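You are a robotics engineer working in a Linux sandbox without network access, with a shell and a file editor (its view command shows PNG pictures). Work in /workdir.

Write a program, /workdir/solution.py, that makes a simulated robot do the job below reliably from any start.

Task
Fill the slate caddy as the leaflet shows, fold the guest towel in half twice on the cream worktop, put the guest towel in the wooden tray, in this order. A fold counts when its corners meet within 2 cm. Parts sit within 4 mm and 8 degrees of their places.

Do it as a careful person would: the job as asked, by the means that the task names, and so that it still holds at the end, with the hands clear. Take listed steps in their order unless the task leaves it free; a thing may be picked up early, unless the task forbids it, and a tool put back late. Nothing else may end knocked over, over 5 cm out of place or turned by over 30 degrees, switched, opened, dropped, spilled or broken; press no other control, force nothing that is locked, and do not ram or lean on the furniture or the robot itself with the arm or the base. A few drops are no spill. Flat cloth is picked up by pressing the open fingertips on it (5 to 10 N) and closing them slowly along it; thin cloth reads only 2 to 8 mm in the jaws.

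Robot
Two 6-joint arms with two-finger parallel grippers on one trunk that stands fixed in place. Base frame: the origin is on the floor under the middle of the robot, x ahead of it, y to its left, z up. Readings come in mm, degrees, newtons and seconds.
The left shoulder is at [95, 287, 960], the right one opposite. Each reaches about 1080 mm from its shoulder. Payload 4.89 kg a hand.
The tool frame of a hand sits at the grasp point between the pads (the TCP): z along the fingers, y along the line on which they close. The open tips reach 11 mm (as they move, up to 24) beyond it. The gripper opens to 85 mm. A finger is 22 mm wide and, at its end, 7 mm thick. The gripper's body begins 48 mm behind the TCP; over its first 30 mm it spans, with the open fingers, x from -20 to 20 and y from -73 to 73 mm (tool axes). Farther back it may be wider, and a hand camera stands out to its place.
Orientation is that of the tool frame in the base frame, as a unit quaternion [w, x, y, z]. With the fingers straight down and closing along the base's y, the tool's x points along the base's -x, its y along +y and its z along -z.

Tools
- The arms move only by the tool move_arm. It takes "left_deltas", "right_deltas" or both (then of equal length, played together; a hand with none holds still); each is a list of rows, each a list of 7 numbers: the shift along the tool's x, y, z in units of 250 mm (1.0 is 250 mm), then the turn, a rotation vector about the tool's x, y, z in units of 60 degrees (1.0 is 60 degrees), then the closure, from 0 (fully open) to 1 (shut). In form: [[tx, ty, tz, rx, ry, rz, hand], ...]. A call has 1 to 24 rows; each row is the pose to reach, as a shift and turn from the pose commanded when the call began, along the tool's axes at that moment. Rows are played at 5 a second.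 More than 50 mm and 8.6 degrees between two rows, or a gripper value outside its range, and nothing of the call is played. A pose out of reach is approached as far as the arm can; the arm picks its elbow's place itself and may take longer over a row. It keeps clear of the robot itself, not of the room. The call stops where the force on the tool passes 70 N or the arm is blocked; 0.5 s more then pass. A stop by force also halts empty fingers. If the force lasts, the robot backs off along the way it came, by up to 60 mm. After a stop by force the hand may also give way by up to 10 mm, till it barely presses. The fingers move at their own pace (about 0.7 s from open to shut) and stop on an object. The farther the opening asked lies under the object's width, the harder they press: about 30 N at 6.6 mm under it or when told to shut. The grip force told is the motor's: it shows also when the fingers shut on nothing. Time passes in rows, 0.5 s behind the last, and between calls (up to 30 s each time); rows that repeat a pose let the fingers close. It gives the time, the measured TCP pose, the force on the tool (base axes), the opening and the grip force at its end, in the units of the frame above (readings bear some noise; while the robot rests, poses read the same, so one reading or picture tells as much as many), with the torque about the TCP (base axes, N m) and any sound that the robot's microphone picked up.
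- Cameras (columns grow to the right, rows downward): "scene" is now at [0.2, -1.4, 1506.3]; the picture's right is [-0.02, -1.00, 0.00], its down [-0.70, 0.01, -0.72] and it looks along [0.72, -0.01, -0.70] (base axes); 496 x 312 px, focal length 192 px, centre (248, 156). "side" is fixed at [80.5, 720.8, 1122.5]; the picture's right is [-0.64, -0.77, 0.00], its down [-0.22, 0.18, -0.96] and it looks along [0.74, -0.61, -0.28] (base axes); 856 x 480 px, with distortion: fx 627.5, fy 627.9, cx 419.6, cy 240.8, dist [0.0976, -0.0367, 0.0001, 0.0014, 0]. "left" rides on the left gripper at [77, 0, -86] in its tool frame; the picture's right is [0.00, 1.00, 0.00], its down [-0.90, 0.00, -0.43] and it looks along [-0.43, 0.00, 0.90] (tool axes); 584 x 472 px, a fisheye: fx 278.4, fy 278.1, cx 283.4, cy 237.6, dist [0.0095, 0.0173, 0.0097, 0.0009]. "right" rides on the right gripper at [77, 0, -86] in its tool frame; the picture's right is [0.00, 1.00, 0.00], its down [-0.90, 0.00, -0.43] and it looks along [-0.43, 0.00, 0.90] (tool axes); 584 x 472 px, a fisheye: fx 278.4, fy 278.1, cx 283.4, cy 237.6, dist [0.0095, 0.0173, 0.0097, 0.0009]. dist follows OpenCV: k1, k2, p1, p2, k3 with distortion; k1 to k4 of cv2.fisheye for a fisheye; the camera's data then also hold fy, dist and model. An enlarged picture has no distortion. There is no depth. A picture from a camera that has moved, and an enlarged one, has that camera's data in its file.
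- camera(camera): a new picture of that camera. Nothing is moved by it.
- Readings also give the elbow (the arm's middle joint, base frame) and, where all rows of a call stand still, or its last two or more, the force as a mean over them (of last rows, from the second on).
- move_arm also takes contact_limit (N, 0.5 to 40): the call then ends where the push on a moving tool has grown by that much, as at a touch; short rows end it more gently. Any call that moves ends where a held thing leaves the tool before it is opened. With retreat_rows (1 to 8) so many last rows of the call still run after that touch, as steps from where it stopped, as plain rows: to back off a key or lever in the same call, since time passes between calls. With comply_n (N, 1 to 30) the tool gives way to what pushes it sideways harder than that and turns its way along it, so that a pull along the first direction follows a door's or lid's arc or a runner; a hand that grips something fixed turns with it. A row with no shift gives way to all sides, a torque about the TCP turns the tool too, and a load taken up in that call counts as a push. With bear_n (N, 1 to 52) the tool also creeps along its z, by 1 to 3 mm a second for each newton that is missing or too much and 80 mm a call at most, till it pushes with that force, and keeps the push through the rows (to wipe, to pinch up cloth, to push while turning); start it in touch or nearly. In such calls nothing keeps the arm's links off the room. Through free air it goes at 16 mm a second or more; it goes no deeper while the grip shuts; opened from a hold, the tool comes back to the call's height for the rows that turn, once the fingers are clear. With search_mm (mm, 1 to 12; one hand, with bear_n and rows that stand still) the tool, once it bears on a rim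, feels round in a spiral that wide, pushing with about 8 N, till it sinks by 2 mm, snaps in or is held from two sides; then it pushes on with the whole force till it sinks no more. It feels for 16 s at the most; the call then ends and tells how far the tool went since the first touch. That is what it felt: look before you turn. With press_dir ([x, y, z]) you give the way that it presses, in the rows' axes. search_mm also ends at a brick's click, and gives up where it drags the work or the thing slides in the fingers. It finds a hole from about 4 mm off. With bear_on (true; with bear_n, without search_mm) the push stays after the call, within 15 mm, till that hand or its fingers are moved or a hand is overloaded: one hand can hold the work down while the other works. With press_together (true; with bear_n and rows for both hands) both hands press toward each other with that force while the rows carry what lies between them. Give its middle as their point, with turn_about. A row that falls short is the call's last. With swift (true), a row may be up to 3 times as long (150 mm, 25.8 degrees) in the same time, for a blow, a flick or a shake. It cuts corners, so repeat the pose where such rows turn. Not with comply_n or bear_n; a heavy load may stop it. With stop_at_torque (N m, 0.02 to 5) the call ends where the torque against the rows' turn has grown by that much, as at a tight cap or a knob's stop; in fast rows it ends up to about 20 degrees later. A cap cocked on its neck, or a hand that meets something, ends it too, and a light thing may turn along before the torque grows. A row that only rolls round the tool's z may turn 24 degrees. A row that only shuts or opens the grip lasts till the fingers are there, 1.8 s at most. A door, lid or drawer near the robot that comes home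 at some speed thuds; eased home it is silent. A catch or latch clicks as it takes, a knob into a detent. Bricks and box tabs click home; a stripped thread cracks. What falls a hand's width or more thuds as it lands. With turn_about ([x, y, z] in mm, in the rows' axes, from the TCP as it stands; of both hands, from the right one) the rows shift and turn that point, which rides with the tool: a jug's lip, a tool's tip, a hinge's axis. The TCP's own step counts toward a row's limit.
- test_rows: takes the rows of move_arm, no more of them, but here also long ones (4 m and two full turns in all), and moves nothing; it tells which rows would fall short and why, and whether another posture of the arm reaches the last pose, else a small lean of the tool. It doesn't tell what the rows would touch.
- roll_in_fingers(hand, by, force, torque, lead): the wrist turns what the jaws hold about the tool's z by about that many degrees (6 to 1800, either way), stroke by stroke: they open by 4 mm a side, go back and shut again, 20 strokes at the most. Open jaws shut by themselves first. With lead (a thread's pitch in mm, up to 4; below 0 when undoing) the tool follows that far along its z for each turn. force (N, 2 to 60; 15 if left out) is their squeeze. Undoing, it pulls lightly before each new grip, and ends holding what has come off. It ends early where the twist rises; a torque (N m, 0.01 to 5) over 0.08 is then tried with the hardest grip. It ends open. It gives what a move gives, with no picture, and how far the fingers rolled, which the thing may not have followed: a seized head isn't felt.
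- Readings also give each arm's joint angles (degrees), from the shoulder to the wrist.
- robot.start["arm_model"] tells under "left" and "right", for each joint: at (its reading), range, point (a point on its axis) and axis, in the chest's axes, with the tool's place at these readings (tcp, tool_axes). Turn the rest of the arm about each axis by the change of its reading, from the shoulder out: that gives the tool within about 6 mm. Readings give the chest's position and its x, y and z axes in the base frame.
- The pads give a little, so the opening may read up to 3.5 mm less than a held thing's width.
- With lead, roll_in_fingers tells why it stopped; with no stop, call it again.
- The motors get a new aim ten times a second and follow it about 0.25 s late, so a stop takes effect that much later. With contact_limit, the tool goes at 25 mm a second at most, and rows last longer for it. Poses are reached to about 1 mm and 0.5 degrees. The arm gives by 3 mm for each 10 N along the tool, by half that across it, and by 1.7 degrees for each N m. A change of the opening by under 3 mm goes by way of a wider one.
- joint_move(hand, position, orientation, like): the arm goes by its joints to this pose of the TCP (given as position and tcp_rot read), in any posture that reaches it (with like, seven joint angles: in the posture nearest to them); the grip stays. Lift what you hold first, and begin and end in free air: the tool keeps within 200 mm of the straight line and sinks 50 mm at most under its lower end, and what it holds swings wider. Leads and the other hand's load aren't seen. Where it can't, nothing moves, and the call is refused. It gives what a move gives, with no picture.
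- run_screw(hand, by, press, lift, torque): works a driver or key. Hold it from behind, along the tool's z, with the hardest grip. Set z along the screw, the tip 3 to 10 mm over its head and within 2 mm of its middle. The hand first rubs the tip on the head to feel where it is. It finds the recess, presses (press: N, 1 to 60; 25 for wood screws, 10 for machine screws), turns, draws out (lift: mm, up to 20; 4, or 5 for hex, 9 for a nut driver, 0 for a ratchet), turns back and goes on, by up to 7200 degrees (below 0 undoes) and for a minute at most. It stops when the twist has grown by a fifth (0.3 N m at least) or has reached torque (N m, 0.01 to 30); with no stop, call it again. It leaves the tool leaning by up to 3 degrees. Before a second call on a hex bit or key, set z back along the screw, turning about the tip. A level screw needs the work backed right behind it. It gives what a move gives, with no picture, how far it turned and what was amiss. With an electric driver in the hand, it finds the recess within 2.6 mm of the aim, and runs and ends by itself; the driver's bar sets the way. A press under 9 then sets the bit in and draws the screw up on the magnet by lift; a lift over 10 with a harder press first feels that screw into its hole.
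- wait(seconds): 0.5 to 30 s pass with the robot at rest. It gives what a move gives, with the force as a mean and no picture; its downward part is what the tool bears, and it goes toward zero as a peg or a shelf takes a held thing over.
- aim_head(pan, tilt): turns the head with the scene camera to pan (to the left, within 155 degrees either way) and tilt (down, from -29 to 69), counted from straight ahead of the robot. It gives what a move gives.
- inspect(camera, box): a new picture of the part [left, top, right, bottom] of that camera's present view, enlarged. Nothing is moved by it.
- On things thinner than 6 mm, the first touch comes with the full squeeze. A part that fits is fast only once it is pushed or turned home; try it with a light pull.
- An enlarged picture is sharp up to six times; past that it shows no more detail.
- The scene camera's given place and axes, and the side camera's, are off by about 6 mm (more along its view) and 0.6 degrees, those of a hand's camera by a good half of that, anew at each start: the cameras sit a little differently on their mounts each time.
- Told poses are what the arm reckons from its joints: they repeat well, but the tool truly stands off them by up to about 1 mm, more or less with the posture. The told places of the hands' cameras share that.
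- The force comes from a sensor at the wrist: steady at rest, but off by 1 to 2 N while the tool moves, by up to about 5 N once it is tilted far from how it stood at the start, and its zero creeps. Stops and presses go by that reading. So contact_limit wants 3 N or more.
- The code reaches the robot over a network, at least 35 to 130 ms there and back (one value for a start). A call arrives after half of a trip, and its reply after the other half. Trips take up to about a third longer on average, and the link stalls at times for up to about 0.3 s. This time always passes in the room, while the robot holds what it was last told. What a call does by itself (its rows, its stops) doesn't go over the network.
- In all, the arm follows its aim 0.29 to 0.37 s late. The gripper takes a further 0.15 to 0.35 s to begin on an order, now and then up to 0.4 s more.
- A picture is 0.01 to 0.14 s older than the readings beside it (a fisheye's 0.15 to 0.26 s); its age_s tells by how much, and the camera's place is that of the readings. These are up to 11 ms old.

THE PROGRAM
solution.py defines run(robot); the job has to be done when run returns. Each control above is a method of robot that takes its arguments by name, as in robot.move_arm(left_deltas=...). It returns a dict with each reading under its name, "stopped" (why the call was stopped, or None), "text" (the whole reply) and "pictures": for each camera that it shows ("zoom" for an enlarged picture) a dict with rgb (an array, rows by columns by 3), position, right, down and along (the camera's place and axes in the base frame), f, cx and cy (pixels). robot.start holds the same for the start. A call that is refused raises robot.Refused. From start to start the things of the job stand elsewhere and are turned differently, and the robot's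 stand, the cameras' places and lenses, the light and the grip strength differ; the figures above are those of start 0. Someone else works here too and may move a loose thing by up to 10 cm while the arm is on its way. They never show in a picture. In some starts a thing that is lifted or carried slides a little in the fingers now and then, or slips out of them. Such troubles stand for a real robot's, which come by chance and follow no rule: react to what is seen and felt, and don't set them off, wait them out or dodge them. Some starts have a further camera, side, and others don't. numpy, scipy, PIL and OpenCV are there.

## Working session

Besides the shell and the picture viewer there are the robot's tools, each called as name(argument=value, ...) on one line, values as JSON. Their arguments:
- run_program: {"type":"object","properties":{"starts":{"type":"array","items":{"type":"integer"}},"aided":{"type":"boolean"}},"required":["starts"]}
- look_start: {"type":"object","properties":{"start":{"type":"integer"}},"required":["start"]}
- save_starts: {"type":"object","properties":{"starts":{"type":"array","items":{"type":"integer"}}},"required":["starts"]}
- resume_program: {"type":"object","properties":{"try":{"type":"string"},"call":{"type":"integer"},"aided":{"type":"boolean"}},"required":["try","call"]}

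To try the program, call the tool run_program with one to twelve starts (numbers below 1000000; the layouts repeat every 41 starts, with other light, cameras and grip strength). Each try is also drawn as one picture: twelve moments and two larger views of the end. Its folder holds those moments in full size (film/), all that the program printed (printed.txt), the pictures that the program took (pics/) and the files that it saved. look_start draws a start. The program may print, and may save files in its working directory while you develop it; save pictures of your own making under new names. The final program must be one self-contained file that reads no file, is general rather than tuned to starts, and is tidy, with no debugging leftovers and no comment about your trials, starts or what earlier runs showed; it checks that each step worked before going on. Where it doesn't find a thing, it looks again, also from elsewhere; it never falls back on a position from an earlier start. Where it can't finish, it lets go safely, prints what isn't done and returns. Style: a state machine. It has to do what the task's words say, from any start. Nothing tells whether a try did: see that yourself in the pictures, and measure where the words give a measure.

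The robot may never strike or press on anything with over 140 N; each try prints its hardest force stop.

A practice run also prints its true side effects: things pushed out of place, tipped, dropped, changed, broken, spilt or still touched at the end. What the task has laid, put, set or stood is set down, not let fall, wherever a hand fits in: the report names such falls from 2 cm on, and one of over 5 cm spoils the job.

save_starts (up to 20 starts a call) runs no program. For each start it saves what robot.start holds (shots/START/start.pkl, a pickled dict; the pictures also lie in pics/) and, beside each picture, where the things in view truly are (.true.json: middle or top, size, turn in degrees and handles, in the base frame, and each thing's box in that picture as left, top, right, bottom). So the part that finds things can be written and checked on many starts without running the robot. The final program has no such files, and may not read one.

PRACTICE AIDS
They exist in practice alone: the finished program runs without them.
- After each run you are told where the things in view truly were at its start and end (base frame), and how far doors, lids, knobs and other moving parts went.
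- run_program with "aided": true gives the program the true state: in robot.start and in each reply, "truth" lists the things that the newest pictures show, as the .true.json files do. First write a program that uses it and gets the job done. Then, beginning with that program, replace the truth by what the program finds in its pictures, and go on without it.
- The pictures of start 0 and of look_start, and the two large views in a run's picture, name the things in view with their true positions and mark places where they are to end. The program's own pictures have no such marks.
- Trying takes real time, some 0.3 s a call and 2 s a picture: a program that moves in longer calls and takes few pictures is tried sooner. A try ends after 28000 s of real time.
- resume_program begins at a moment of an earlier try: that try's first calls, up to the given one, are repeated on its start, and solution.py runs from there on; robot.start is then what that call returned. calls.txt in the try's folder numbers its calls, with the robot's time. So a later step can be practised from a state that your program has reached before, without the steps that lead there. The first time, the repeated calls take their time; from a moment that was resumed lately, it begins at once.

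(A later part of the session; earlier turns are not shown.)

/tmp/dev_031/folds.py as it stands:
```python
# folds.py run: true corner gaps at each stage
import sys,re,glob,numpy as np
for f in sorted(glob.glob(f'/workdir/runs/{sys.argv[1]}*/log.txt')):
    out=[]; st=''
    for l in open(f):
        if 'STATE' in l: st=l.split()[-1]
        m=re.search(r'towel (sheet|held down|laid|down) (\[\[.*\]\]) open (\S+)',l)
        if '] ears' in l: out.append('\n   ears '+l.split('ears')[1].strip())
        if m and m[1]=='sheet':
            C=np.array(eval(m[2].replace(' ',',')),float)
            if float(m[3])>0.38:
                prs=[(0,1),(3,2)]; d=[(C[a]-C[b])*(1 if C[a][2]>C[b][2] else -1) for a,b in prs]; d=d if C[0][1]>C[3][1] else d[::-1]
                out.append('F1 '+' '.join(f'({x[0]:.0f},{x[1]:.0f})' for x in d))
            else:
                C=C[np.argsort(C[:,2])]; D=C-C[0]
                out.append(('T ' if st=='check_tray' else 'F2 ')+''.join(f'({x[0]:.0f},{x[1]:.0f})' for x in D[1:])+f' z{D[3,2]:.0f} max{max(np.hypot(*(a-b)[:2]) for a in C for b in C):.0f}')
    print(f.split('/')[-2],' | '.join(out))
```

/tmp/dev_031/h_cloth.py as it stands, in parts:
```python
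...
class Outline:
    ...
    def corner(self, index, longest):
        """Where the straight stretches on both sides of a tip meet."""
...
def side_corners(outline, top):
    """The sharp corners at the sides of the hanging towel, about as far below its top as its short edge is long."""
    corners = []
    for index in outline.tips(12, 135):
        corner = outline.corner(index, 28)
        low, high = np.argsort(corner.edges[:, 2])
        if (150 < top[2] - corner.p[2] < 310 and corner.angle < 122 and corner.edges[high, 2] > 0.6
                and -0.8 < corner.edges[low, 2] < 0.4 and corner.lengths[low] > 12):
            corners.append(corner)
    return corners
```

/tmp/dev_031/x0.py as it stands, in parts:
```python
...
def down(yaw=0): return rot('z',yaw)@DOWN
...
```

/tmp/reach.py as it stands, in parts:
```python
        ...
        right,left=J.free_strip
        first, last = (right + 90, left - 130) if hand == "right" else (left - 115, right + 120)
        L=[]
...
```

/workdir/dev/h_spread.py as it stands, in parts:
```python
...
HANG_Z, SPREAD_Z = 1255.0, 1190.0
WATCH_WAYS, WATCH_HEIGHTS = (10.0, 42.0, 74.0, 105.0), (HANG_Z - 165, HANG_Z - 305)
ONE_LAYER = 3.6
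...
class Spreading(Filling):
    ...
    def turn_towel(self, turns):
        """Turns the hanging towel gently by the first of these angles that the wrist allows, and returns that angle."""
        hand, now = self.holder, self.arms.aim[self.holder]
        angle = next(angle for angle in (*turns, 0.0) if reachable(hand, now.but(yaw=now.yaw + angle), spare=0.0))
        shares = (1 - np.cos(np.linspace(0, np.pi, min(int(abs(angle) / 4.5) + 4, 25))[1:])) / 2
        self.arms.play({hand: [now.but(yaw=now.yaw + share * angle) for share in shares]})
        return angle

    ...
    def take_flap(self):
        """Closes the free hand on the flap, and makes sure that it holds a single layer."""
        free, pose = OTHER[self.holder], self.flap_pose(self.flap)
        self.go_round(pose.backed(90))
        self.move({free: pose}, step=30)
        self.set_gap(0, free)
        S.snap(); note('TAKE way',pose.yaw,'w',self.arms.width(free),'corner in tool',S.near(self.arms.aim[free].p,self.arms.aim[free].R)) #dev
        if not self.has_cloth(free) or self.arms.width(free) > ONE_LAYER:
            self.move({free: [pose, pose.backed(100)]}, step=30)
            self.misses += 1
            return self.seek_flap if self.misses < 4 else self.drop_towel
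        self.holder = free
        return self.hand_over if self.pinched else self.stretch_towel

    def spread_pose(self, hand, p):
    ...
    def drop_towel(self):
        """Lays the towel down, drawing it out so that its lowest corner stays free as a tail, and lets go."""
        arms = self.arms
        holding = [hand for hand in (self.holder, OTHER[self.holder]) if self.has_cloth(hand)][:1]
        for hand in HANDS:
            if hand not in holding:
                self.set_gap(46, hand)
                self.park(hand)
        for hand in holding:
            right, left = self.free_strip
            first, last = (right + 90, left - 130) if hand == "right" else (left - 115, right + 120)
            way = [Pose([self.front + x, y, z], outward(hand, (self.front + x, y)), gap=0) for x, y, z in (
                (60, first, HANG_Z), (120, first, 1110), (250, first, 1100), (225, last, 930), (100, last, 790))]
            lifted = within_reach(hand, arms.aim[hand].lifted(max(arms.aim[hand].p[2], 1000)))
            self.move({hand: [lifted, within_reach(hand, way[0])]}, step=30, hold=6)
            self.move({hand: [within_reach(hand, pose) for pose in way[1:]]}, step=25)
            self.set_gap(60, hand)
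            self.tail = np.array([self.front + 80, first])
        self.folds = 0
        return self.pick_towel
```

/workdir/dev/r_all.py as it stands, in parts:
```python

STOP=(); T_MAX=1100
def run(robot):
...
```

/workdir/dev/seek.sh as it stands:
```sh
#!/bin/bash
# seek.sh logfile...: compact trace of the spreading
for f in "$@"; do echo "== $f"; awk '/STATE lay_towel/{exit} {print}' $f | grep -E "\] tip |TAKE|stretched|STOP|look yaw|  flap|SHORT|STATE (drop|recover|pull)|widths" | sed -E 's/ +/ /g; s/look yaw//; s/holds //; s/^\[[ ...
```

View /workdir/out/m.png

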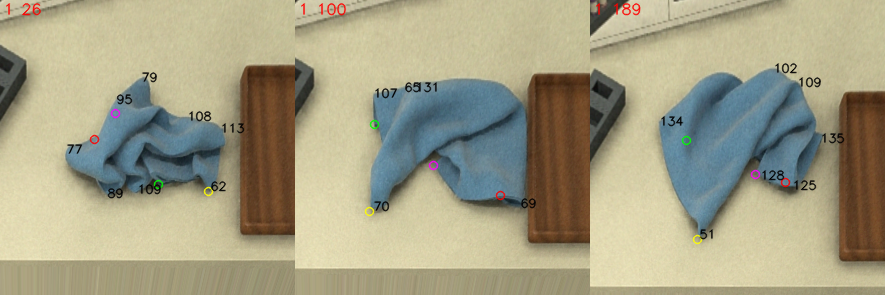

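```bash
cd /workdir; cat > dev/ed.py <<'E'
def sub(p,a,b,n=1):
    p='/workdir/dev/'+p; s=open(p).read(); assert s.count(a)>=1,(p,a[:60]); open(p,'w').write(s.replace(a,b) if n==0 else s.replace(a,b,n))
def between(p,a,b,new):
    p='/workdir/dev/'+p; s=open(p).read(); i=s.index(a); j=s.index(b,i) if b else len(s); open(p,'w').write(s[:i]+new+s[j:])
E
cd dev; python3 - <<'E'
from ed import *
H='h_spread.py'
sub(H,'(HANG_Z - 165, HANG_Z - 305)','(HANG_Z - 90, HANG_Z - 220)')
sub('h_cloth.py','150 < top[2] - corner.p[2] < 310','120 < top[2] - corner.p[2] < 330')
sub(H,'''            self.misses += 1
            return self.seek_flap if self.misses < 4 else self.drop_towel''','''            self.misses += 1
            if self.misses > (1 if self.pinched else 3):
                return self.drop_towel
            self.turn_towel((150.0, -150.0))
            return self.seek_flap''')
sub(H,'''(right + 90, left - 130) if hand == "right" else (left - 115, right + 120)''','''(right + 130, left - 120) if hand == "right" else (left - 140, right + 110)''')
sub(H,'''(60, first, HANG_Z), (120, first, 1110), (250, first, 1100), (225, last, 930), (100, last, 790))]''','''(-70, first, HANG_Z), (-70, first, 1095), (240, first, 1095), (245, last, 930), (180, last, 790))]''')
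sub(H,'''"""Lays the towel down, drawing it out so that its lowest corner stays free as a tail, and lets go."""''','''"""Draws the hanging towel in over the worktop's edge, so that its lowest corner trails flat, and lays it down."""''')
E
cd ..; sed -i 's/((60, first.*790)):/((-70, first, HANG_Z), (-70, first, 1095), (240, first, 1095), (245, last, 930), (180, last, 790)):/; s/(right + 90, left - 130) if hand == "right" else (left - 115, right + 120)/(right + 130, left - 120) if hand == "right" else (left - 140, right + 110)/' /tmp/reach.py; sed -i '/# tray check/,$d' /tmp/reach.py; dev/py /tmp/reach.py | cut -c1-140; sed -i 's/T_MAX=1100/T_MAX=800/' dev/r_all.py; dev/mk.sh r_all.py
```

```text
595 -435 363 left [ 670.  -67. 1255.] lean 12 -196 136 bad [] clear 154 drop [0, 0, 26, 32, 14]
595 -435 363 right [ 670. -150. 1255.] lean 0 -152 180 bad [] clear 171 drop [0, 0, 0, 0, 0]
645 -435 406 left [ 720.  -24. 1255.] lean 14 -192 140 bad [] clear 150 drop [0, 0, 30, 46, 24]
645 -435 406 right [ 720. -150. 1255.] lean 0 -156 176 bad [] clear 171 drop [0, 0, 6, 6, 0]
595 -235 369 left [ 670.   20. 1255.] lean 4 -188 144 bad [] clear 169 drop [0, 0, 4, 4, 0]
595 -235 369 right [ 670.  -80. 1255.] lean 0 -148 184 bad [] clear 171 drop [0, 0, 12, 12, 0]
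645 -335 504 left [ 720.   20. 1255.] lean 10 -188 144 bad [] clear 158 drop [0, 0, 12, 26, 8]
645 -335 504 right [ 720. -150. 1255.] lean 0 -156 176 bad [] clear 171 drop [0, 0, 12, 28, 10]
595 -235 499 left [ 670.   20. 1255.] lean 4 -188 144 bad [] clear 169 drop [0, 0, 0, 4, 0]
595 -235 499 right [ 670.  -80. 1255.] lean 0 -148 184 bad [] clear 171 drop [0, 0, 12, 34, 16]
595 -435 515 left [ 670.   20. 1255.] lean 4 -188 144 bad [] clear 169 drop [0, 0, 10, 32, 14]
595 -435 515 right [ 670. -150. 1255.] lean 0 -152 180 bad [] clear 171 drop [0, 0, 0, 6, 0]
2397 ../solution.py
```

```bash
cd /workdir; ls; wc -l solution.py dev/*.py; python3 -c "import ast;ast.parse(open('solution.py').read())"; tail -30 solution.py
```

```text
__pycache__
dev
out
pics
runs
shots
solution.py
start0
  2397 solution.py
   285 dev/a_base.py
   144 dev/b_view.py
   367 dev/c_shapes.py
   216 dev/d_find.py
    27 dev/e1.py
    16 dev/e10.py
    16 dev/e11.py
    34 dev/e12.py
     9 dev/e13.py
    21 dev/e14.py
    15 dev/e15.py
    28 dev/e2.py
    58 dev/e3.py
    31 dev/e4.py
    47 dev/e5.py
    18 dev/e6.py
    71 dev/e7.py
    23 dev/e8.py
    24 dev/e9.py
     4 dev/ed.py
    82 dev/f_grip.py
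    17 dev/folds.py
   456 dev/g_caddy.py
   146 dev/h_cloth.py
   305 dev/h_spread.py
    20 dev/hang.py
    20 dev/heaps.py
   246 dev/i_fold.py
    54 dev/i_job.py
     8 dev/ld.py
    11 dev/lib.py
    17 dev/mont.py
     6 dev/r_all.py
    11 dev/r_caddy.py
     7 dev/r_towel.py
    33 dev/s1.py
    12 dev/summ.py
    19 dev/t_find.py
    25 dev/t_kin.py
    13 dev/tags.py
    23 dev/tcal.py
    19 dev/v_scan.py
    29 dev/vv.py
    77 dev/x0.py
    44 dev/x_dev.py
    23 dev/x_fold.py
    90 dev/x_log.py
  5664 total
    if k=='L': return [_unplain(J,x,T) for x in v[1]]
    if k=='M': return getattr(J,v[1])
    return v[1]
def snapshot(J,name):
    d=dict(state=name,n=S.n,t=S.r['t'],pos=[S.r[h+'_position'] for h in HANDS],truth=S.truth,
        attrs={k:_plain(v) for k,v in vars(J).items() if k not in('robot','arms','eyes') and not callable(v)},aim=_plain(J.arms.aim),
        things={t.name:(t.p,t.R) for t in (J.caddy,J.tray,J.leaflet,J.worktop,*J.parts)},
        cams={k:(c.error,c.white) for k,c in J.eyes.cameras.items()},area=J.eyes.area)
    pickle.dump(d,open(f'snap_{S.n:04d}.pkl','wb'))
def restore(J):
    import glob
    J.arms.wait(0.5); r=S.r; pos=np.array([r[h+'_position'] for h in HANDS]); best=None
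    for f in glob.glob('/workdir/runs/*/snap_*.pkl'):
        d=pickle.load(open(f,'rb')); e=np.abs(pos-d['pos']).sum()+abs(r['t']-0.7-d['t'])
        if best is None or e<best[0]: best=(e,f,d)
    e,f,d=best; S.n=d['n']+1; S.truth=d['truth']; note('RESUME',f,e,d['state'])
    T={t.name:t for t in (J.caddy,J.tray,J.leaflet,J.worktop,*J.parts)}
    for n,(p,R) in d['things'].items(): T[n].p,T[n].R=p,R
    for k,v in d['attrs'].items(): setattr(J,k,_unplain(J,v,T))
    for k,(e,w) in d['cams'].items(): J.eyes.cameras[k].error,J.eyes.cameras[k].white=e,w
    J.eyes.area=d['area']; J.arms.aim=_unplain(J,d['aim'],T)
    if J.seated: J.settle_seated()
    J.eyes.wide=J.eyes.view('scene',S.camera(camera='scene')['pictures']['scene'])
    return getattr(J,d['state'])

STOP=(); T_MAX=800
def run(robot):
    global S
    S=Spy(robot); J=Job(S); S.job=J
    J.run(); note('end',time.time()-S.t0)
0:(820,-335) g504 p383; 1:(770,-435) g363 p589; 2:(820,-335) g435 p556; 3:(770,-435) g365 p494; 4:(770,-335) g430 p616; 5:(770,-285) g368 p505; 6:(820,-335) g477 p423; 7:(770,-285) g457 p379; 8:(770,-335) g388 p403; 9:(770,-335) g434 p557; 10:(770,-335) g384 p601; 11:(820,-435) g406 p598; 12:(820,-335) g394 p567; 13:(770,-235) g453 p335; 14:(770,-435) g393 p547; 15:(770,-435) g377 p597; 16:(770,-235) g424 p601; 17:(770,-235) g369 p524; 18:(770,-435) g421 p574; 19:(770,-385) g367 p589; 20:(770,-435) g494 p449; 21:(820,-335) g421 p590; 22:(770,-435) g396 p637; 23:(770,-235) g453 p613; 24:(770,-435) g383 p549; 25:(770,-435) g471 p348; 26:(770,-435) g392 p526; 27:(770,-435) g515 p403; 28:(770,-335) g374 p564; 29:(770,-435) g410 p520; 30:(770,-435) g446 p643; 31:(770,-435) g469 p311; 32:(770,-435) g482 p443; 33:(820,-385) g498 p360; 34:(770,-235) g499 p378; 35:(770,-335) g485 p375; 36:(770,-285)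 g398 p530; 37:(770,-435) g510 p386; 38:(770,-435) g388 p583; 39:(770,-435) g375 p512; 40:(770,-285) g395 p645
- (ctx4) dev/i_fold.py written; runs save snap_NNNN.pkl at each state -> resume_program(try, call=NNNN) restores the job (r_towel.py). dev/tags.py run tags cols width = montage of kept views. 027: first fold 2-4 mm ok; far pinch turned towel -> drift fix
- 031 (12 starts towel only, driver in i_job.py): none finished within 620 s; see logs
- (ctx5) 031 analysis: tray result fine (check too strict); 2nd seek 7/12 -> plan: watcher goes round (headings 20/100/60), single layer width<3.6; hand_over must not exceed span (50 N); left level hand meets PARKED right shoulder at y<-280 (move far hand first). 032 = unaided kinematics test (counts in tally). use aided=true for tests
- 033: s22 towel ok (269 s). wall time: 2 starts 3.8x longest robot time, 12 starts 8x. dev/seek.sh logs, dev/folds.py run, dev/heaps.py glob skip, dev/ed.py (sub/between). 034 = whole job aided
```

run_program(starts=[2,7,14,15,18,19,20,21,24,26,27,28], aided=true)

```text
start 2: the program ran to its end; ended at 470 s after 296 calls; force stops 0; side effects: none; picture: runs/034_start2/film.png
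truly, at the start (base frame, mm): slate caddy middle [823.0, 234.0, 753.0], turned 86.0 degrees; mini shampoo middle [941.0, 354.0, 780.0], turned -171.0 degrees; mini conditioner middle [873.0, 422.0, 780.0], turned -3.0 degrees; mini lotion middle [800.0, 318.0, 780.0], turned 171.0 degrees; mini shower gel middle [808.0, 433.0, 780.0], turned -97.0 degrees; guest soap middle [861.0, 316.0, 770.0], turned -177.0 degrees; dental kit middle [766.0, 529.0, 782.0], turned 104.0 degrees; guest towel middle [844.0, -16.0, 761.0], its own corners [[880.0, 69.0, 743.0], [796.0, -40.0, 743.0], [775.0, -128.0, 750.0], [926.0, 27.0, 744.0]], 26% lying open; cream worktop top [1005.0, 0.0, 740.0], turned -90.0 degrees; towel tray top [820.0, -335.0, 746.0], turned -90.0 degrees
truly, at the end (base frame, mm): slate caddy middle [823.0, 234.0, 753.0], turned 86.0 degrees; mini shampoo middle [933.0, 227.0, 786.0], turned -175.0 degrees; mini conditioner middle [890.0, 230.0, 786.0], turned -21.0 degrees; mini lotion middle [845.0, 232.0, 786.0], turned 167.0 degrees; mini shower gel middle [801.0, 235.0, 786.0], turned -116.0 degrees; guest soap middle [759.0, 238.0, 776.0], turned 86.0 degrees; dental kit middle [712.0, 242.0, 788.0], turned 86.0 degrees; guest towel middle [820.0, -330.0, 760.0], its own corners [[715.0, -274.0, 749.0], [720.0, -275.0, 755.0], [725.0, -263.0, 760.0], [719.0, -273.0, 768.0]], 26% lying open; cream worktop top [1005.0, 0.0, 740.0], turned -90.0 degrees; towel tray top [820.0, -335.0, 746.0], turned -90.0 degrees

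start 7: the program ran to its end; ended at 804 s after 582 calls; force stops 0; side effects: none; picture: runs/034_start7/film.png
truly, at the start (base frame, mm): slate caddy middle [795.0, 320.0, 753.0], turned -80.0 degrees; mini shampoo middle [960.0, 515.0, 780.0], turned -41.0 degrees; mini conditioner middle [872.0, 189.0, 780.0], turned -74.0 degrees; mini lotion middle [804.0, 540.0, 780.0], turned -41.0 degrees; mini shower gel middle [720.0, 480.0, 780.0], turned -122.0 degrees; guest soap middle [676.0, 423.0, 770.0], turned -172.0 degrees; dental kit middle [829.0, 473.0, 782.0], turned 101.0 degrees; guest towel middle [819.0, 3.0, 762.0], its own corners [[832.0, 89.0, 743.0], [781.0, -35.0, 743.0], [801.0, -138.0, 759.0], [877.0, 63.0, 743.0]], 25% lying open; cream worktop top [955.0, 50.0, 740.0], turned -90.0 degrees; towel tray top [770.0, -285.0, 746.0], turned -90.0 degrees; wooden tray middle [770.0, -285.0, 751.0], turned -90.0 degrees
truly, at the end (base frame, mm): slate caddy middle [795.0, 320.0, 753.0], turned -80.0 degrees; mini shampoo middle [688.0, 301.0, 786.0], turned -61.0 degrees; mini conditioner middle [731.0, 308.0, 786.0], turned -83.0 degrees; mini lotion middle [774.0, 316.0, 786.0], turned -47.0 degrees; mini shower gel middle [817.0, 324.0, 786.0], turned -127.0 degrees; guest soap middle [859.0, 330.0, 776.0], turned 100.0 degrees; dental kit middle [905.0, 339.0, 788.0], turned 99.0 degrees; guest towel middle [773.0, -285.0, 758.0], its own corners [[685.0, -212.0, 762.0], [668.0, -226.0, 758.0], [675.0, -211.0, 749.0], [686.0, -212.0, 755.0]], 27% lying open; cream worktop top [955.0, 50.0, 740.0], turned -90.0 degrees; towel tray top [770.0, -285.0, 746.0], turned -90.0 degrees

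start 14: the program ran to its end; ended at 449 s after 272 calls; force stops 0; side effects: none; picture: runs/034_start14/film.png
truly, at the start (base frame, mm): slate caddy middle [824.0, 88.0, 753.0], turned 88.0 degrees; mini shampoo middle [722.0, 207.0, 780.0], turned -19.0 degrees; mini conditioner middle [878.0, 224.0, 780.0], turned -119.0 degrees; mini lotion middle [722.0, 456.0, 780.0], turned 75.0 degrees; mini shower gel middle [812.0, 236.0, 780.0], turned 109.0 degrees; guest soap middle [700.0, 316.0, 770.0], turned -165.0 degrees; dental kit middle [797.0, 383.0, 782.0], turned 9.0 degrees; guest towel middle [794.0, -116.0, 761.0], its own corners [[830.0, -31.0, 743.0], [746.0, -140.0, 743.0], [725.0, -228.0, 750.0], [876.0, -73.0, 744.0]], 26% lying open; cream worktop top [955.0, -100.0, 740.0], turned -90.0 degrees; towel tray top [770.0, -435.0, 746.0], turned -90.0 degrees
truly, at the end (base frame, mm): slate caddy middle [824.0, 88.0, 753.0], turned 88.0 degrees; mini shampoo middle [934.0, 84.0, 786.0], turned -36.0 degrees; mini conditioner middle [890.0, 86.0, 786.0], turned -136.0 degrees; mini lotion middle [846.0, 87.0, 786.0], turned 43.0 degrees; mini shower gel middle [802.0, 89.0, 786.0], turned 93.0 degrees; guest soap middle [759.0, 91.0, 776.0], turned -92.0 degrees; dental kit middle [713.0, 93.0, 788.0], turned 88.0 degrees; guest towel middle [766.0, -429.0, 757.0], its own corners [[666.0, -362.0, 749.0], [666.0, -363.0, 755.0], [671.0, -359.0, 761.0], [660.0, -375.0, 769.0]], 26% lying open; cream worktop top [955.0, -100.0, 740.0], turned -90.0 degrees; towel tray top [770.0, -435.0, 746.0], turned -90.0 degrees

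start 15: the program ran to its end; ended at 214 s after 131 calls; force stops 0; side effects: none; picture: runs/034_start15/film.png
truly, at the start (base frame, mm): slate caddy middle [812.0, 121.0, 753.0], turned -65.0 degrees; mini shampoo middle [766.0, 257.0, 780.0], turned -122.0 degrees; mini conditioner middle [685.0, 415.0, 780.0], turned -39.0 degrees; mini lotion middle [978.0, 281.0, 780.0], turned 178.0 degrees; mini shower gel middle [640.0, 325.0, 780.0], turned -84.0 degrees; guest soap middle [784.0, 331.0, 770.0], turned 118.0 degrees; dental kit middle [675.0, 260.0, 782.0], turned 166.0 degrees; guest towel middle [769.0, -167.0, 762.0], its own corners [[787.0, -79.0, 743.0], [725.0, -202.0, 743.0], [732.0, -306.0, 757.0], [831.0, -111.0, 744.0]], 26% lying open; cream worktop top [955.0, -100.0, 740.0], turned -90.0 degrees; towel tray top [770.0, -435.0, 746.0], turned -90.0 degrees; wooden tray middle [770.0, -435.0, 751.0], turned -90.0 degrees
truly, at the end (base frame, mm): slate caddy middle [812.0, 121.0, 753.0], turned -65.0 degrees; mini shampoo middle [766.0, 257.0, 780.0], turned -122.0 degrees; mini conditioner middle [685.0, 415.0, 780.0], turned -39.0 degrees; mini lotion middle [978.0, 281.0, 780.0], turned 178.0 degrees; mini shower gel middle [640.0, 325.0, 780.0], turned -84.0 degrees; guest soap middle [784.0, 331.0, 770.0], turned 118.0 degrees; dental kit middle [946.0, 185.0, 769.0], turned 115.0 degrees; guest towel middle [769.0, -167.0, 762.0], its own corners [[787.0, -79.0, 743.0], [725.0, -202.0, 743.0], [732.0, -306.0, 757.0], [831.0, -111.0, 744.0]], 26% lying open; cream worktop top [955.0, -100.0, 740.0], turned -90.0 degrees; towel tray top [770.0, -435.0, 746.0], turned -90.0 degrees
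pick_part: there is no way to take the dental kit
pick_part: there is no way to take the dental kit
pick_part: there is no way to take the dental kit
pick_part: there is no way to take the dental kit
pick_part: there is no way to take the dental kit
pick_part: there is no way to take the dental kit
pick_part: there is no way to take the dental kit
pick_part: there is no way to take the dental kit
pick_part: there is no way to take the dental kit
pick_part: there is no way to take the dental kit
pick_part: there is no way to take the dental kit
pick_part: there is no way to take the dental kit
pick_part: there is no way to take the dental kit
Not done: the dental kit is not in the caddy; the soap is not in the caddy; the shower gel is not in the caddy; the lotion is not in the caddy; the conditioner is not in the caddy; the shampoo is not in the caddy; the towel is not folded twice; the towel is not in the tray.

start 18: the program ran to its end; ended at 806 s after 557 calls; force stops 0; side effects: none; picture: runs/034_start18/film.png
truly, at the start (base frame, mm): slate caddy middle [791.0, 136.0, 753.0], turned 79.0 degrees; mini shampoo middle [795.0, 412.0, 780.0], turned -44.0 degrees; mini conditioner middle [961.0, 276.0, 780.0], turned 162.0 degrees; mini lotion middle [668.0, 376.0, 780.0], turned -26.0 degrees; mini shower gel middle [879.0, 234.0, 780.0], turned 123.0 degrees; guest soap middle [872.0, 316.0, 770.0], turned -121.0 degrees; dental kit middle [667.0, 279.0, 782.0], turned -18.0 degrees; guest towel middle [728.0, -157.0, 762.0], its own corners [[787.0, -92.0, 743.0], [674.0, -168.0, 743.0], [632.0, -246.0, 750.0], [816.0, -139.0, 743.0]], 26% lying open; cream worktop top [955.0, -100.0, 740.0], turned -90.0 degrees; towel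 tray top [770.0, -435.0, 746.0], turned -90.0 degrees
truly, at the end (base frame, mm): slate caddy middle [791.0, 136.0, 753.0], turned 79.0 degrees; mini shampoo middle [899.0, 115.0, 786.0], turned -69.0 degrees; mini conditioner middle [856.0, 124.0, 786.0], turned 151.0 degrees; mini lotion middle [812.0, 133.0, 786.0], turned -51.0 degrees; mini shower gel middle [769.0, 141.0, 786.0], turned 113.0 degrees; guest soap middle [728.0, 150.0, 776.0], turned -101.0 degrees; dental kit middle [683.0, 159.0, 788.0], turned -101.0 degrees; guest towel middle [676.0, -160.0, 746.0], its own corners [[571.0, -22.0, 742.0], [578.0, -24.0, 748.0], [586.0, -295.0, 748.0], [573.0, -300.0, 740.0]], 51% lying open; cream worktop top [955.0, -100.0, 740.0], turned -90.0 degrees; towel tray top [770.0, -435.0, 746.0], turned -90.0 degrees; wooden tray middle [770.0, -435.0, 751.0], turned -90.0 degrees; leaflet middle [1069.0, 7.0, 873.0], turned -84.0 degrees

start 19: the program ran to its end; ended at 217 s after 133 calls; force stops 0; side effects: none; picture: runs/034_start19/film.png
truly, at the start (base frame, mm): slate caddy middle [782.0, 165.0, 753.0], turned -63.0 degrees; mini shampoo middle [778.0, 299.0, 780.0], turned 68.0 degrees; mini conditioner middle [719.0, 425.0, 780.0], turned -32.0 degrees; mini lotion middle [630.0, 358.0, 780.0], turned 93.0 degrees; mini shower gel middle [647.0, 301.0, 780.0], turned 64.0 degrees; guest soap middle [870.0, 310.0, 770.0], turned -108.0 degrees; dental kit middle [769.0, 390.0, 782.0], turned 120.0 degrees; guest towel middle [794.0, -66.0, 761.0], its own corners [[830.0, 19.0, 743.0], [746.0, -90.0, 743.0], [725.0, -178.0, 750.0], [876.0, -23.0, 744.0]], 26% lying open; cream worktop top [955.0, -50.0,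 740.0], turned -90.0 degrees; towel tray top [770.0, -385.0, 746.0], turned -90.0 degrees; wooden tray middle [770.0, -385.0, 751.0], turned -90.0 degrees
truly, at the end (base frame, mm): slate caddy middle [782.0, 165.0, 753.0], turned -63.0 degrees; mini shampoo middle [778.0, 299.0, 780.0], turned 68.0 degrees; mini conditioner middle [719.0, 425.0, 780.0], turned -32.0 degrees; mini lotion middle [630.0, 358.0, 780.0], turned 93.0 degrees; mini shower gel middle [647.0, 301.0, 780.0], turned 64.0 degrees; guest soap middle [870.0, 310.0, 770.0], turned -108.0 degrees; dental kit middle [917.0, 235.0, 768.0], turned 118.0 degrees; guest towel middle [794.0, -66.0, 761.0], its own corners [[830.0, 19.0, 743.0], [746.0, -90.0, 743.0], [725.0, -178.0, 750.0], [876.0, -23.0, 744.0]], 26% lying open; cream worktop top [955.0, -50.0, 740.0], turned -90.0 degrees; towel tray top [770.0, -385.0, 746.0], turned -90.0 degrees
pick_part: there is no way to take the dental kit
pick_part: there is no way to take the dental kit
pick_part: there is no way to take the dental kit
pick_part: there is no way to take the dental kit
pick_part: there is no way to take the dental kit
pick_part: there is no way to take the dental kit
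pick_part: there is no way to take the dental kit
pick_part: there is no way to take the dental kit
pick_part: there is no way to take the dental kit
pick_part: there is no way to take the dental kit
pick_part: there is no way to take the dental kit
pick_part: there is no way to take the dental kit
pick_part: there is no way to take the dental kit
Not done: the dental kit is not in the caddy; the soap is not in the caddy; the shower gel is not in the caddy; the lotion is not in the caddy; the conditioner is not in the caddy; the shampoo is not in the caddy; the towel is not folded twice; the towel is not in the tray.

start 20: the program ran to its end; ended at 808 s after 504 calls; force stops 0; side effects: none; picture: runs/034_start20/film.png
truly, at the start (base frame, mm): slate caddy middle [813.0, 189.0, 753.0], turned -92.0 degrees; mini shampoo middle [940.0, 330.0, 780.0], turned -19.0 degrees; mini conditioner middle [828.0, 268.0, 780.0], turned -120.0 degrees; mini lotion middle [793.0, 385.0, 780.0], turned 164.0 degrees; mini shower gel middle [736.0, 344.0, 780.0], turned -173.0 degrees; guest soap middle [847.0, 109.0, 770.0], turned -35.0 degrees; dental kit middle [668.0, 328.0, 782.0], turned -141.0 degrees; guest towel middle [769.0, -98.0, 762.0], its own corners [[766.0, -7.0, 743.0], [733.0, -140.0, 743.0], [760.0, -237.0, 764.0], [829.0, -25.0, 744.0]], 26% lying open; cream worktop top [955.0, -100.0, 740.0], turned -90.0 degrees; towel tray top [770.0, -435.0, 746.0], turned -90.0 degrees
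truly, at the end (base frame, mm): slate caddy middle [812.0, 189.0, 753.0], turned -92.0 degrees; mini shampoo middle [703.0, 193.0, 786.0], turned -21.0 degrees; mini conditioner middle [747.0, 192.0, 786.0], turned -121.0 degrees; mini lotion middle [791.0, 191.0, 786.0], turned 147.0 degrees; mini shower gel middle [835.0, 189.0, 786.0], turned -175.0 degrees; guest soap middle [877.0, 187.0, 776.0], turned -92.0 degrees; dental kit middle [923.0, 186.0, 788.0], turned -92.0 degrees; guest towel middle [840.0, -63.0, 756.0], its own corners [[785.0, -248.0, 748.0], [787.0, 109.0, 745.0], [824.0, -15.0, 748.0], [777.0, -189.0, 743.0]], 33% lying open; cream worktop top [955.0, -100.0, 740.0], turned -90.0 degrees; towel tray top [770.0, -435.0, 746.0], turned -90.0 degrees; leaflet middle [1100.0, 45.0, 873.0], turned -83.0 degrees
carry_part: stopped in row 9 (left hand): the held thing left the tool; the commanded pose is now the measured one

start 21: the program ran to its end; ended at 517 s after 327 calls; force stops 0; side effects: none; picture: runs/034_start21/film.png
truly, at the start (base frame, mm): slate caddy middle [810.0, 249.0, 753.0], turned -73.0 degrees; mini shampoo middle [952.0, 486.0, 780.0], turned 113.0 degrees; mini conditioner middle [766.0, 536.0, 780.0], turned -155.0 degrees; mini lotion middle [981.0, 398.0, 780.0], turned -153.0 degrees; mini shower gel middle [793.0, 463.0, 780.0], turned -86.0 degrees; guest soap middle [829.0, 400.0, 770.0], turned -165.0 degrees; dental kit middle [752.0, 350.0, 782.0], turned -142.0 degrees; guest towel middle [817.0, -30.0, 762.0], its own corners [[836.0, 56.0, 743.0], [774.0, -65.0, 743.0], [773.0, -155.0, 758.0], [878.0, 22.0, 745.0]], 26% lying open; cream worktop top [1005.0, 0.0,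 740.0], turned -90.0 degrees; towel tray top [820.0, -335.0, 746.0], turned -90.0 degrees
truly, at the end (base frame, mm): slate caddy middle [810.0, 249.0, 753.0], turned -73.0 degrees; mini shampoo middle [706.0, 217.0, 786.0], turned 85.0 degrees; mini conditioner middle [748.0, 229.0, 786.0], turned -168.0 degrees; mini lotion middle [790.0, 242.0, 786.0], turned -148.0 degrees; mini shower gel middle [832.0, 256.0, 786.0], turned -98.0 degrees; guest soap middle [872.0, 268.0, 776.0], turned -72.0 degrees; dental kit middle [916.0, 282.0, 788.0], turned -73.0 degrees; guest towel middle [814.0, -334.0, 759.0], its own corners [[714.0, -267.0, 749.0], [721.0, -266.0, 755.0], [717.0, -268.0, 760.0], [711.0, -275.0, 770.0]], 26% lying open; cream worktop top [1005.0, 0.0, 740.0], turned -90.0 degrees; towel tray top [820.0, -335.0, 746.0], turned -90.0 degrees

start 24: the program ran to its end; ended at 817 s after 603 calls; force stops 0; side effects: hk towel is still touched; picture: runs/034_start24/film.png
truly, at the start (base frame, mm): slate caddy middle [828.0, 96.0, 753.0], turned 80.0 degrees; mini shampoo middle [740.0, 373.0, 780.0], turned -148.0 degrees; mini conditioner middle [709.0, 219.0, 780.0], turned -169.0 degrees; mini lotion middle [810.0, 232.0, 780.0], turned -49.0 degrees; mini shower gel middle [789.0, 477.0, 780.0], turned 165.0 degrees; guest soap middle [896.0, 209.0, 770.0], turned 161.0 degrees; dental kit middle [940.0, 322.0, 782.0], turned -166.0 degrees; guest towel middle [794.0, -116.0, 761.0], its own corners [[830.0, -31.0, 743.0], [746.0, -140.0, 743.0], [725.0, -228.0, 750.0], [876.0, -73.0, 744.0]], 26% lying open; cream worktop top [955.0, -100.0, 740.0], turned -90.0 degrees; towel tray top [770.0, -435.0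, 746.0], turned -90.0 degrees; wooden tray middle [770.0, -435.0, 751.0], turned -90.0 degrees
truly, at the end (base frame, mm): slate caddy middle [828.0, 96.0, 753.0], turned 80.0 degrees; mini shampoo middle [935.0, 77.0, 786.0], turned -157.0 degrees; mini conditioner middle [893.0, 86.0, 786.0], turned -178.0 degrees; mini lotion middle [850.0, 92.0, 786.0], turned -59.0 degrees; mini shower gel middle [807.0, 100.0, 786.0], turned 140.0 degrees; guest soap middle [763.0, 107.0, 776.0], turned 80.0 degrees; dental kit middle [718.0, 115.0, 788.0], turned -100.0 degrees; guest towel middle [653.0, -48.0, 993.0], its own corners [[672.0, -114.0, 1025.0], [640.0, -24.0, 758.0], [683.0, -23.0, 843.0], [683.0, -46.0, 1254.0]], 13% lying open; cream worktop top [955.0, -100.0, 740.0], turned -90.0 degrees; towel tray top [770.0, -435.0, 746.0], turned -90.0 degrees

start 26: the program ran to its end; ended at 404 s after 245 calls; force stops 0; side effects: none; picture: runs/034_start26/film.png
truly, at the start (base frame, mm): slate caddy middle [807.0, 91.0, 753.0], turned -86.0 degrees; mini shampoo middle [696.0, 313.0, 780.0], turned -140.0 degrees; mini conditioner middle [860.0, 449.0, 780.0], turned 100.0 degrees; mini lotion middle [717.0, 389.0, 780.0], turned 104.0 degrees; mini shower gel middle [942.0, 186.0, 780.0], turned 89.0 degrees; guest soap middle [969.0, 418.0, 770.0], turned 127.0 degrees; dental kit middle [825.0, 306.0, 782.0], turned 93.0 degrees; guest towel middle [765.0, -146.0, 762.0], its own corners [[811.0, -74.0, 743.0], [712.0, -162.0, 743.0], [679.0, -245.0, 747.0], [850.0, -118.0, 744.0]], 26% lying open; cream worktop top [955.0, -100.0, 740.0], turned -90.0 degrees; towel tray top [770.0, -435.0, 746.0], turned -90.0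 degrees; wooden tray middle [770.0, -435.0, 751.0], turned -90.0 degrees
truly, at the end (base frame, mm): slate caddy middle [809.0, 90.0, 753.0], turned -87.0 degrees; mini shampoo middle [700.0, 85.0, 786.0], turned -152.0 degrees; mini conditioner middle [743.0, 87.0, 786.0], turned 72.0 degrees; mini lotion middle [786.0, 89.0, 786.0], turned 79.0 degrees; mini shower gel middle [830.0, 90.0, 786.0], turned 77.0 degrees; guest soap middle [874.0, 93.0, 776.0], turned 93.0 degrees; dental kit middle [920.0, 96.0, 788.0], turned 93.0 degrees; guest towel middle [771.0, -427.0, 759.0], its own corners [[668.0, -364.0, 749.0], [674.0, -365.0, 755.0], [675.0, -359.0, 760.0], [670.0, -372.0, 769.0]], 26% lying open; cream worktop top [955.0, -100.0, 740.0], turned -90.0 degrees; towel tray top [769.0, -435.0, 746.0], turned -90.0 degrees

start 27: the program ran to its end; ended at 810 s after 525 calls; force stops 0; side effects: hk towel is still touched; picture: runs/034_start27/film.png
truly, at the start (base frame, mm): slate caddy middle [800.0, 205.0, 753.0], turned -90.0 degrees; mini shampoo middle [746.0, 324.0, 780.0], turned -166.0 degrees; mini conditioner middle [667.0, 375.0, 780.0], turned -2.0 degrees; mini lotion middle [820.0, 63.0, 780.0], turned 173.0 degrees; mini shower gel middle [656.0, 326.0, 780.0], turned 58.0 degrees; guest soap middle [864.0, 289.0, 770.0], turned -125.0 degrees; dental kit middle [898.0, 353.0, 782.0], turned 147.0 degrees; guest towel middle [839.0, -161.0, 762.0], its own corners [[864.0, -79.0, 743.0], [795.0, -195.0, 743.0], [790.0, -284.0, 749.0], [896.0, -115.0, 745.0]], 25% lying open; cream worktop top [955.0, -100.0, 740.0], turned -90.0 degrees; towel tray top [770.0, -435.0, 746.0], turned -90.0 degrees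; wooden tray middle [770.0, -435.0, 751.0], turned -90.0 degrees
truly, at the end (base frame, mm): slate caddy middle [798.0, 204.0, 753.0], turned -91.0 degrees; mini shampoo middle [689.0, 204.0, 786.0], turned -168.0 degrees; mini conditioner middle [732.0, 204.0, 786.0], turned -14.0 degrees; mini lotion middle [777.0, 205.0, 786.0], turned -171.0 degrees; mini shower gel middle [821.0, 203.0, 786.0], turned 31.0 degrees; guest soap middle [864.0, 202.0, 776.0], turned -91.0 degrees; dental kit middle [909.0, 203.0, 788.0], turned 89.0 degrees; guest towel middle [664.0, 3.0, 1054.0], its own corners [[653.0, 59.0, 848.0], [626.0, -97.0, 983.0], [729.0, 29.0, 1152.0], [632.0, 56.0, 961.0]], 14% lying open; cream worktop top [955.0, -100.0, 740.0], turned -90.0 degrees; towel tray top [770.0, -435.0, 746.0], turned -90.0 degrees

start 28: the program ran to its end; ended at 464 s after 299 calls; force stops 0; side effects: none; picture: runs/034_start28/film.png
truly, at the start (base frame, mm): slate caddy middle [799.0, 212.0, 753.0], turned -112.0 degrees; mini shampoo middle [758.0, 428.0, 780.0], turned -93.0 degrees; mini conditioner middle [681.0, 429.0, 780.0], turned 13.0 degrees; mini lotion middle [950.0, 510.0, 780.0], turned -163.0 degrees; mini shower gel middle [651.0, 376.0, 780.0], turned -128.0 degrees; guest soap middle [702.0, 324.0, 770.0], turned -13.0 degrees; dental kit middle [909.0, 383.0, 782.0], turned 115.0 degrees; guest towel middle [794.0, -16.0, 761.0], its own corners [[830.0, 69.0, 743.0], [746.0, -40.0, 743.0], [725.0, -128.0, 750.0], [876.0, 27.0, 744.0]], 26% lying open; cream worktop top [955.0, 0.0, 740.0], turned -90.0 degrees; towel tray top [770.0, -335.0, 746.0], turned -90.0 degrees; wooden tray middle [770.0, -335.0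, 751.0], turned -90.0 degrees
truly, at the end (base frame, mm): slate caddy middle [799.0, 212.0, 753.0], turned -112.0 degrees; mini shampoo middle [698.0, 253.0, 786.0], turned -114.0 degrees; mini conditioner middle [738.0, 236.0, 786.0], turned -8.0 degrees; mini lotion middle [779.0, 220.0, 786.0], turned 176.0 degrees; mini shower gel middle [819.0, 203.0, 786.0], turned -150.0 degrees; guest soap middle [860.0, 187.0, 776.0], turned -112.0 degrees; dental kit middle [902.0, 170.0, 788.0], turned 69.0 degrees; guest towel middle [768.0, -333.0, 762.0], its own corners [[661.0, -276.0, 749.0], [668.0, -274.0, 756.0], [668.0, -271.0, 763.0], [666.0, -277.0, 777.0]], 24% lying open; cream worktop top [955.0, 0.0, 740.0], turned -90.0 degrees; towel tray top [770.0, -335.0, 746.0], turned -90.0 degrees
```

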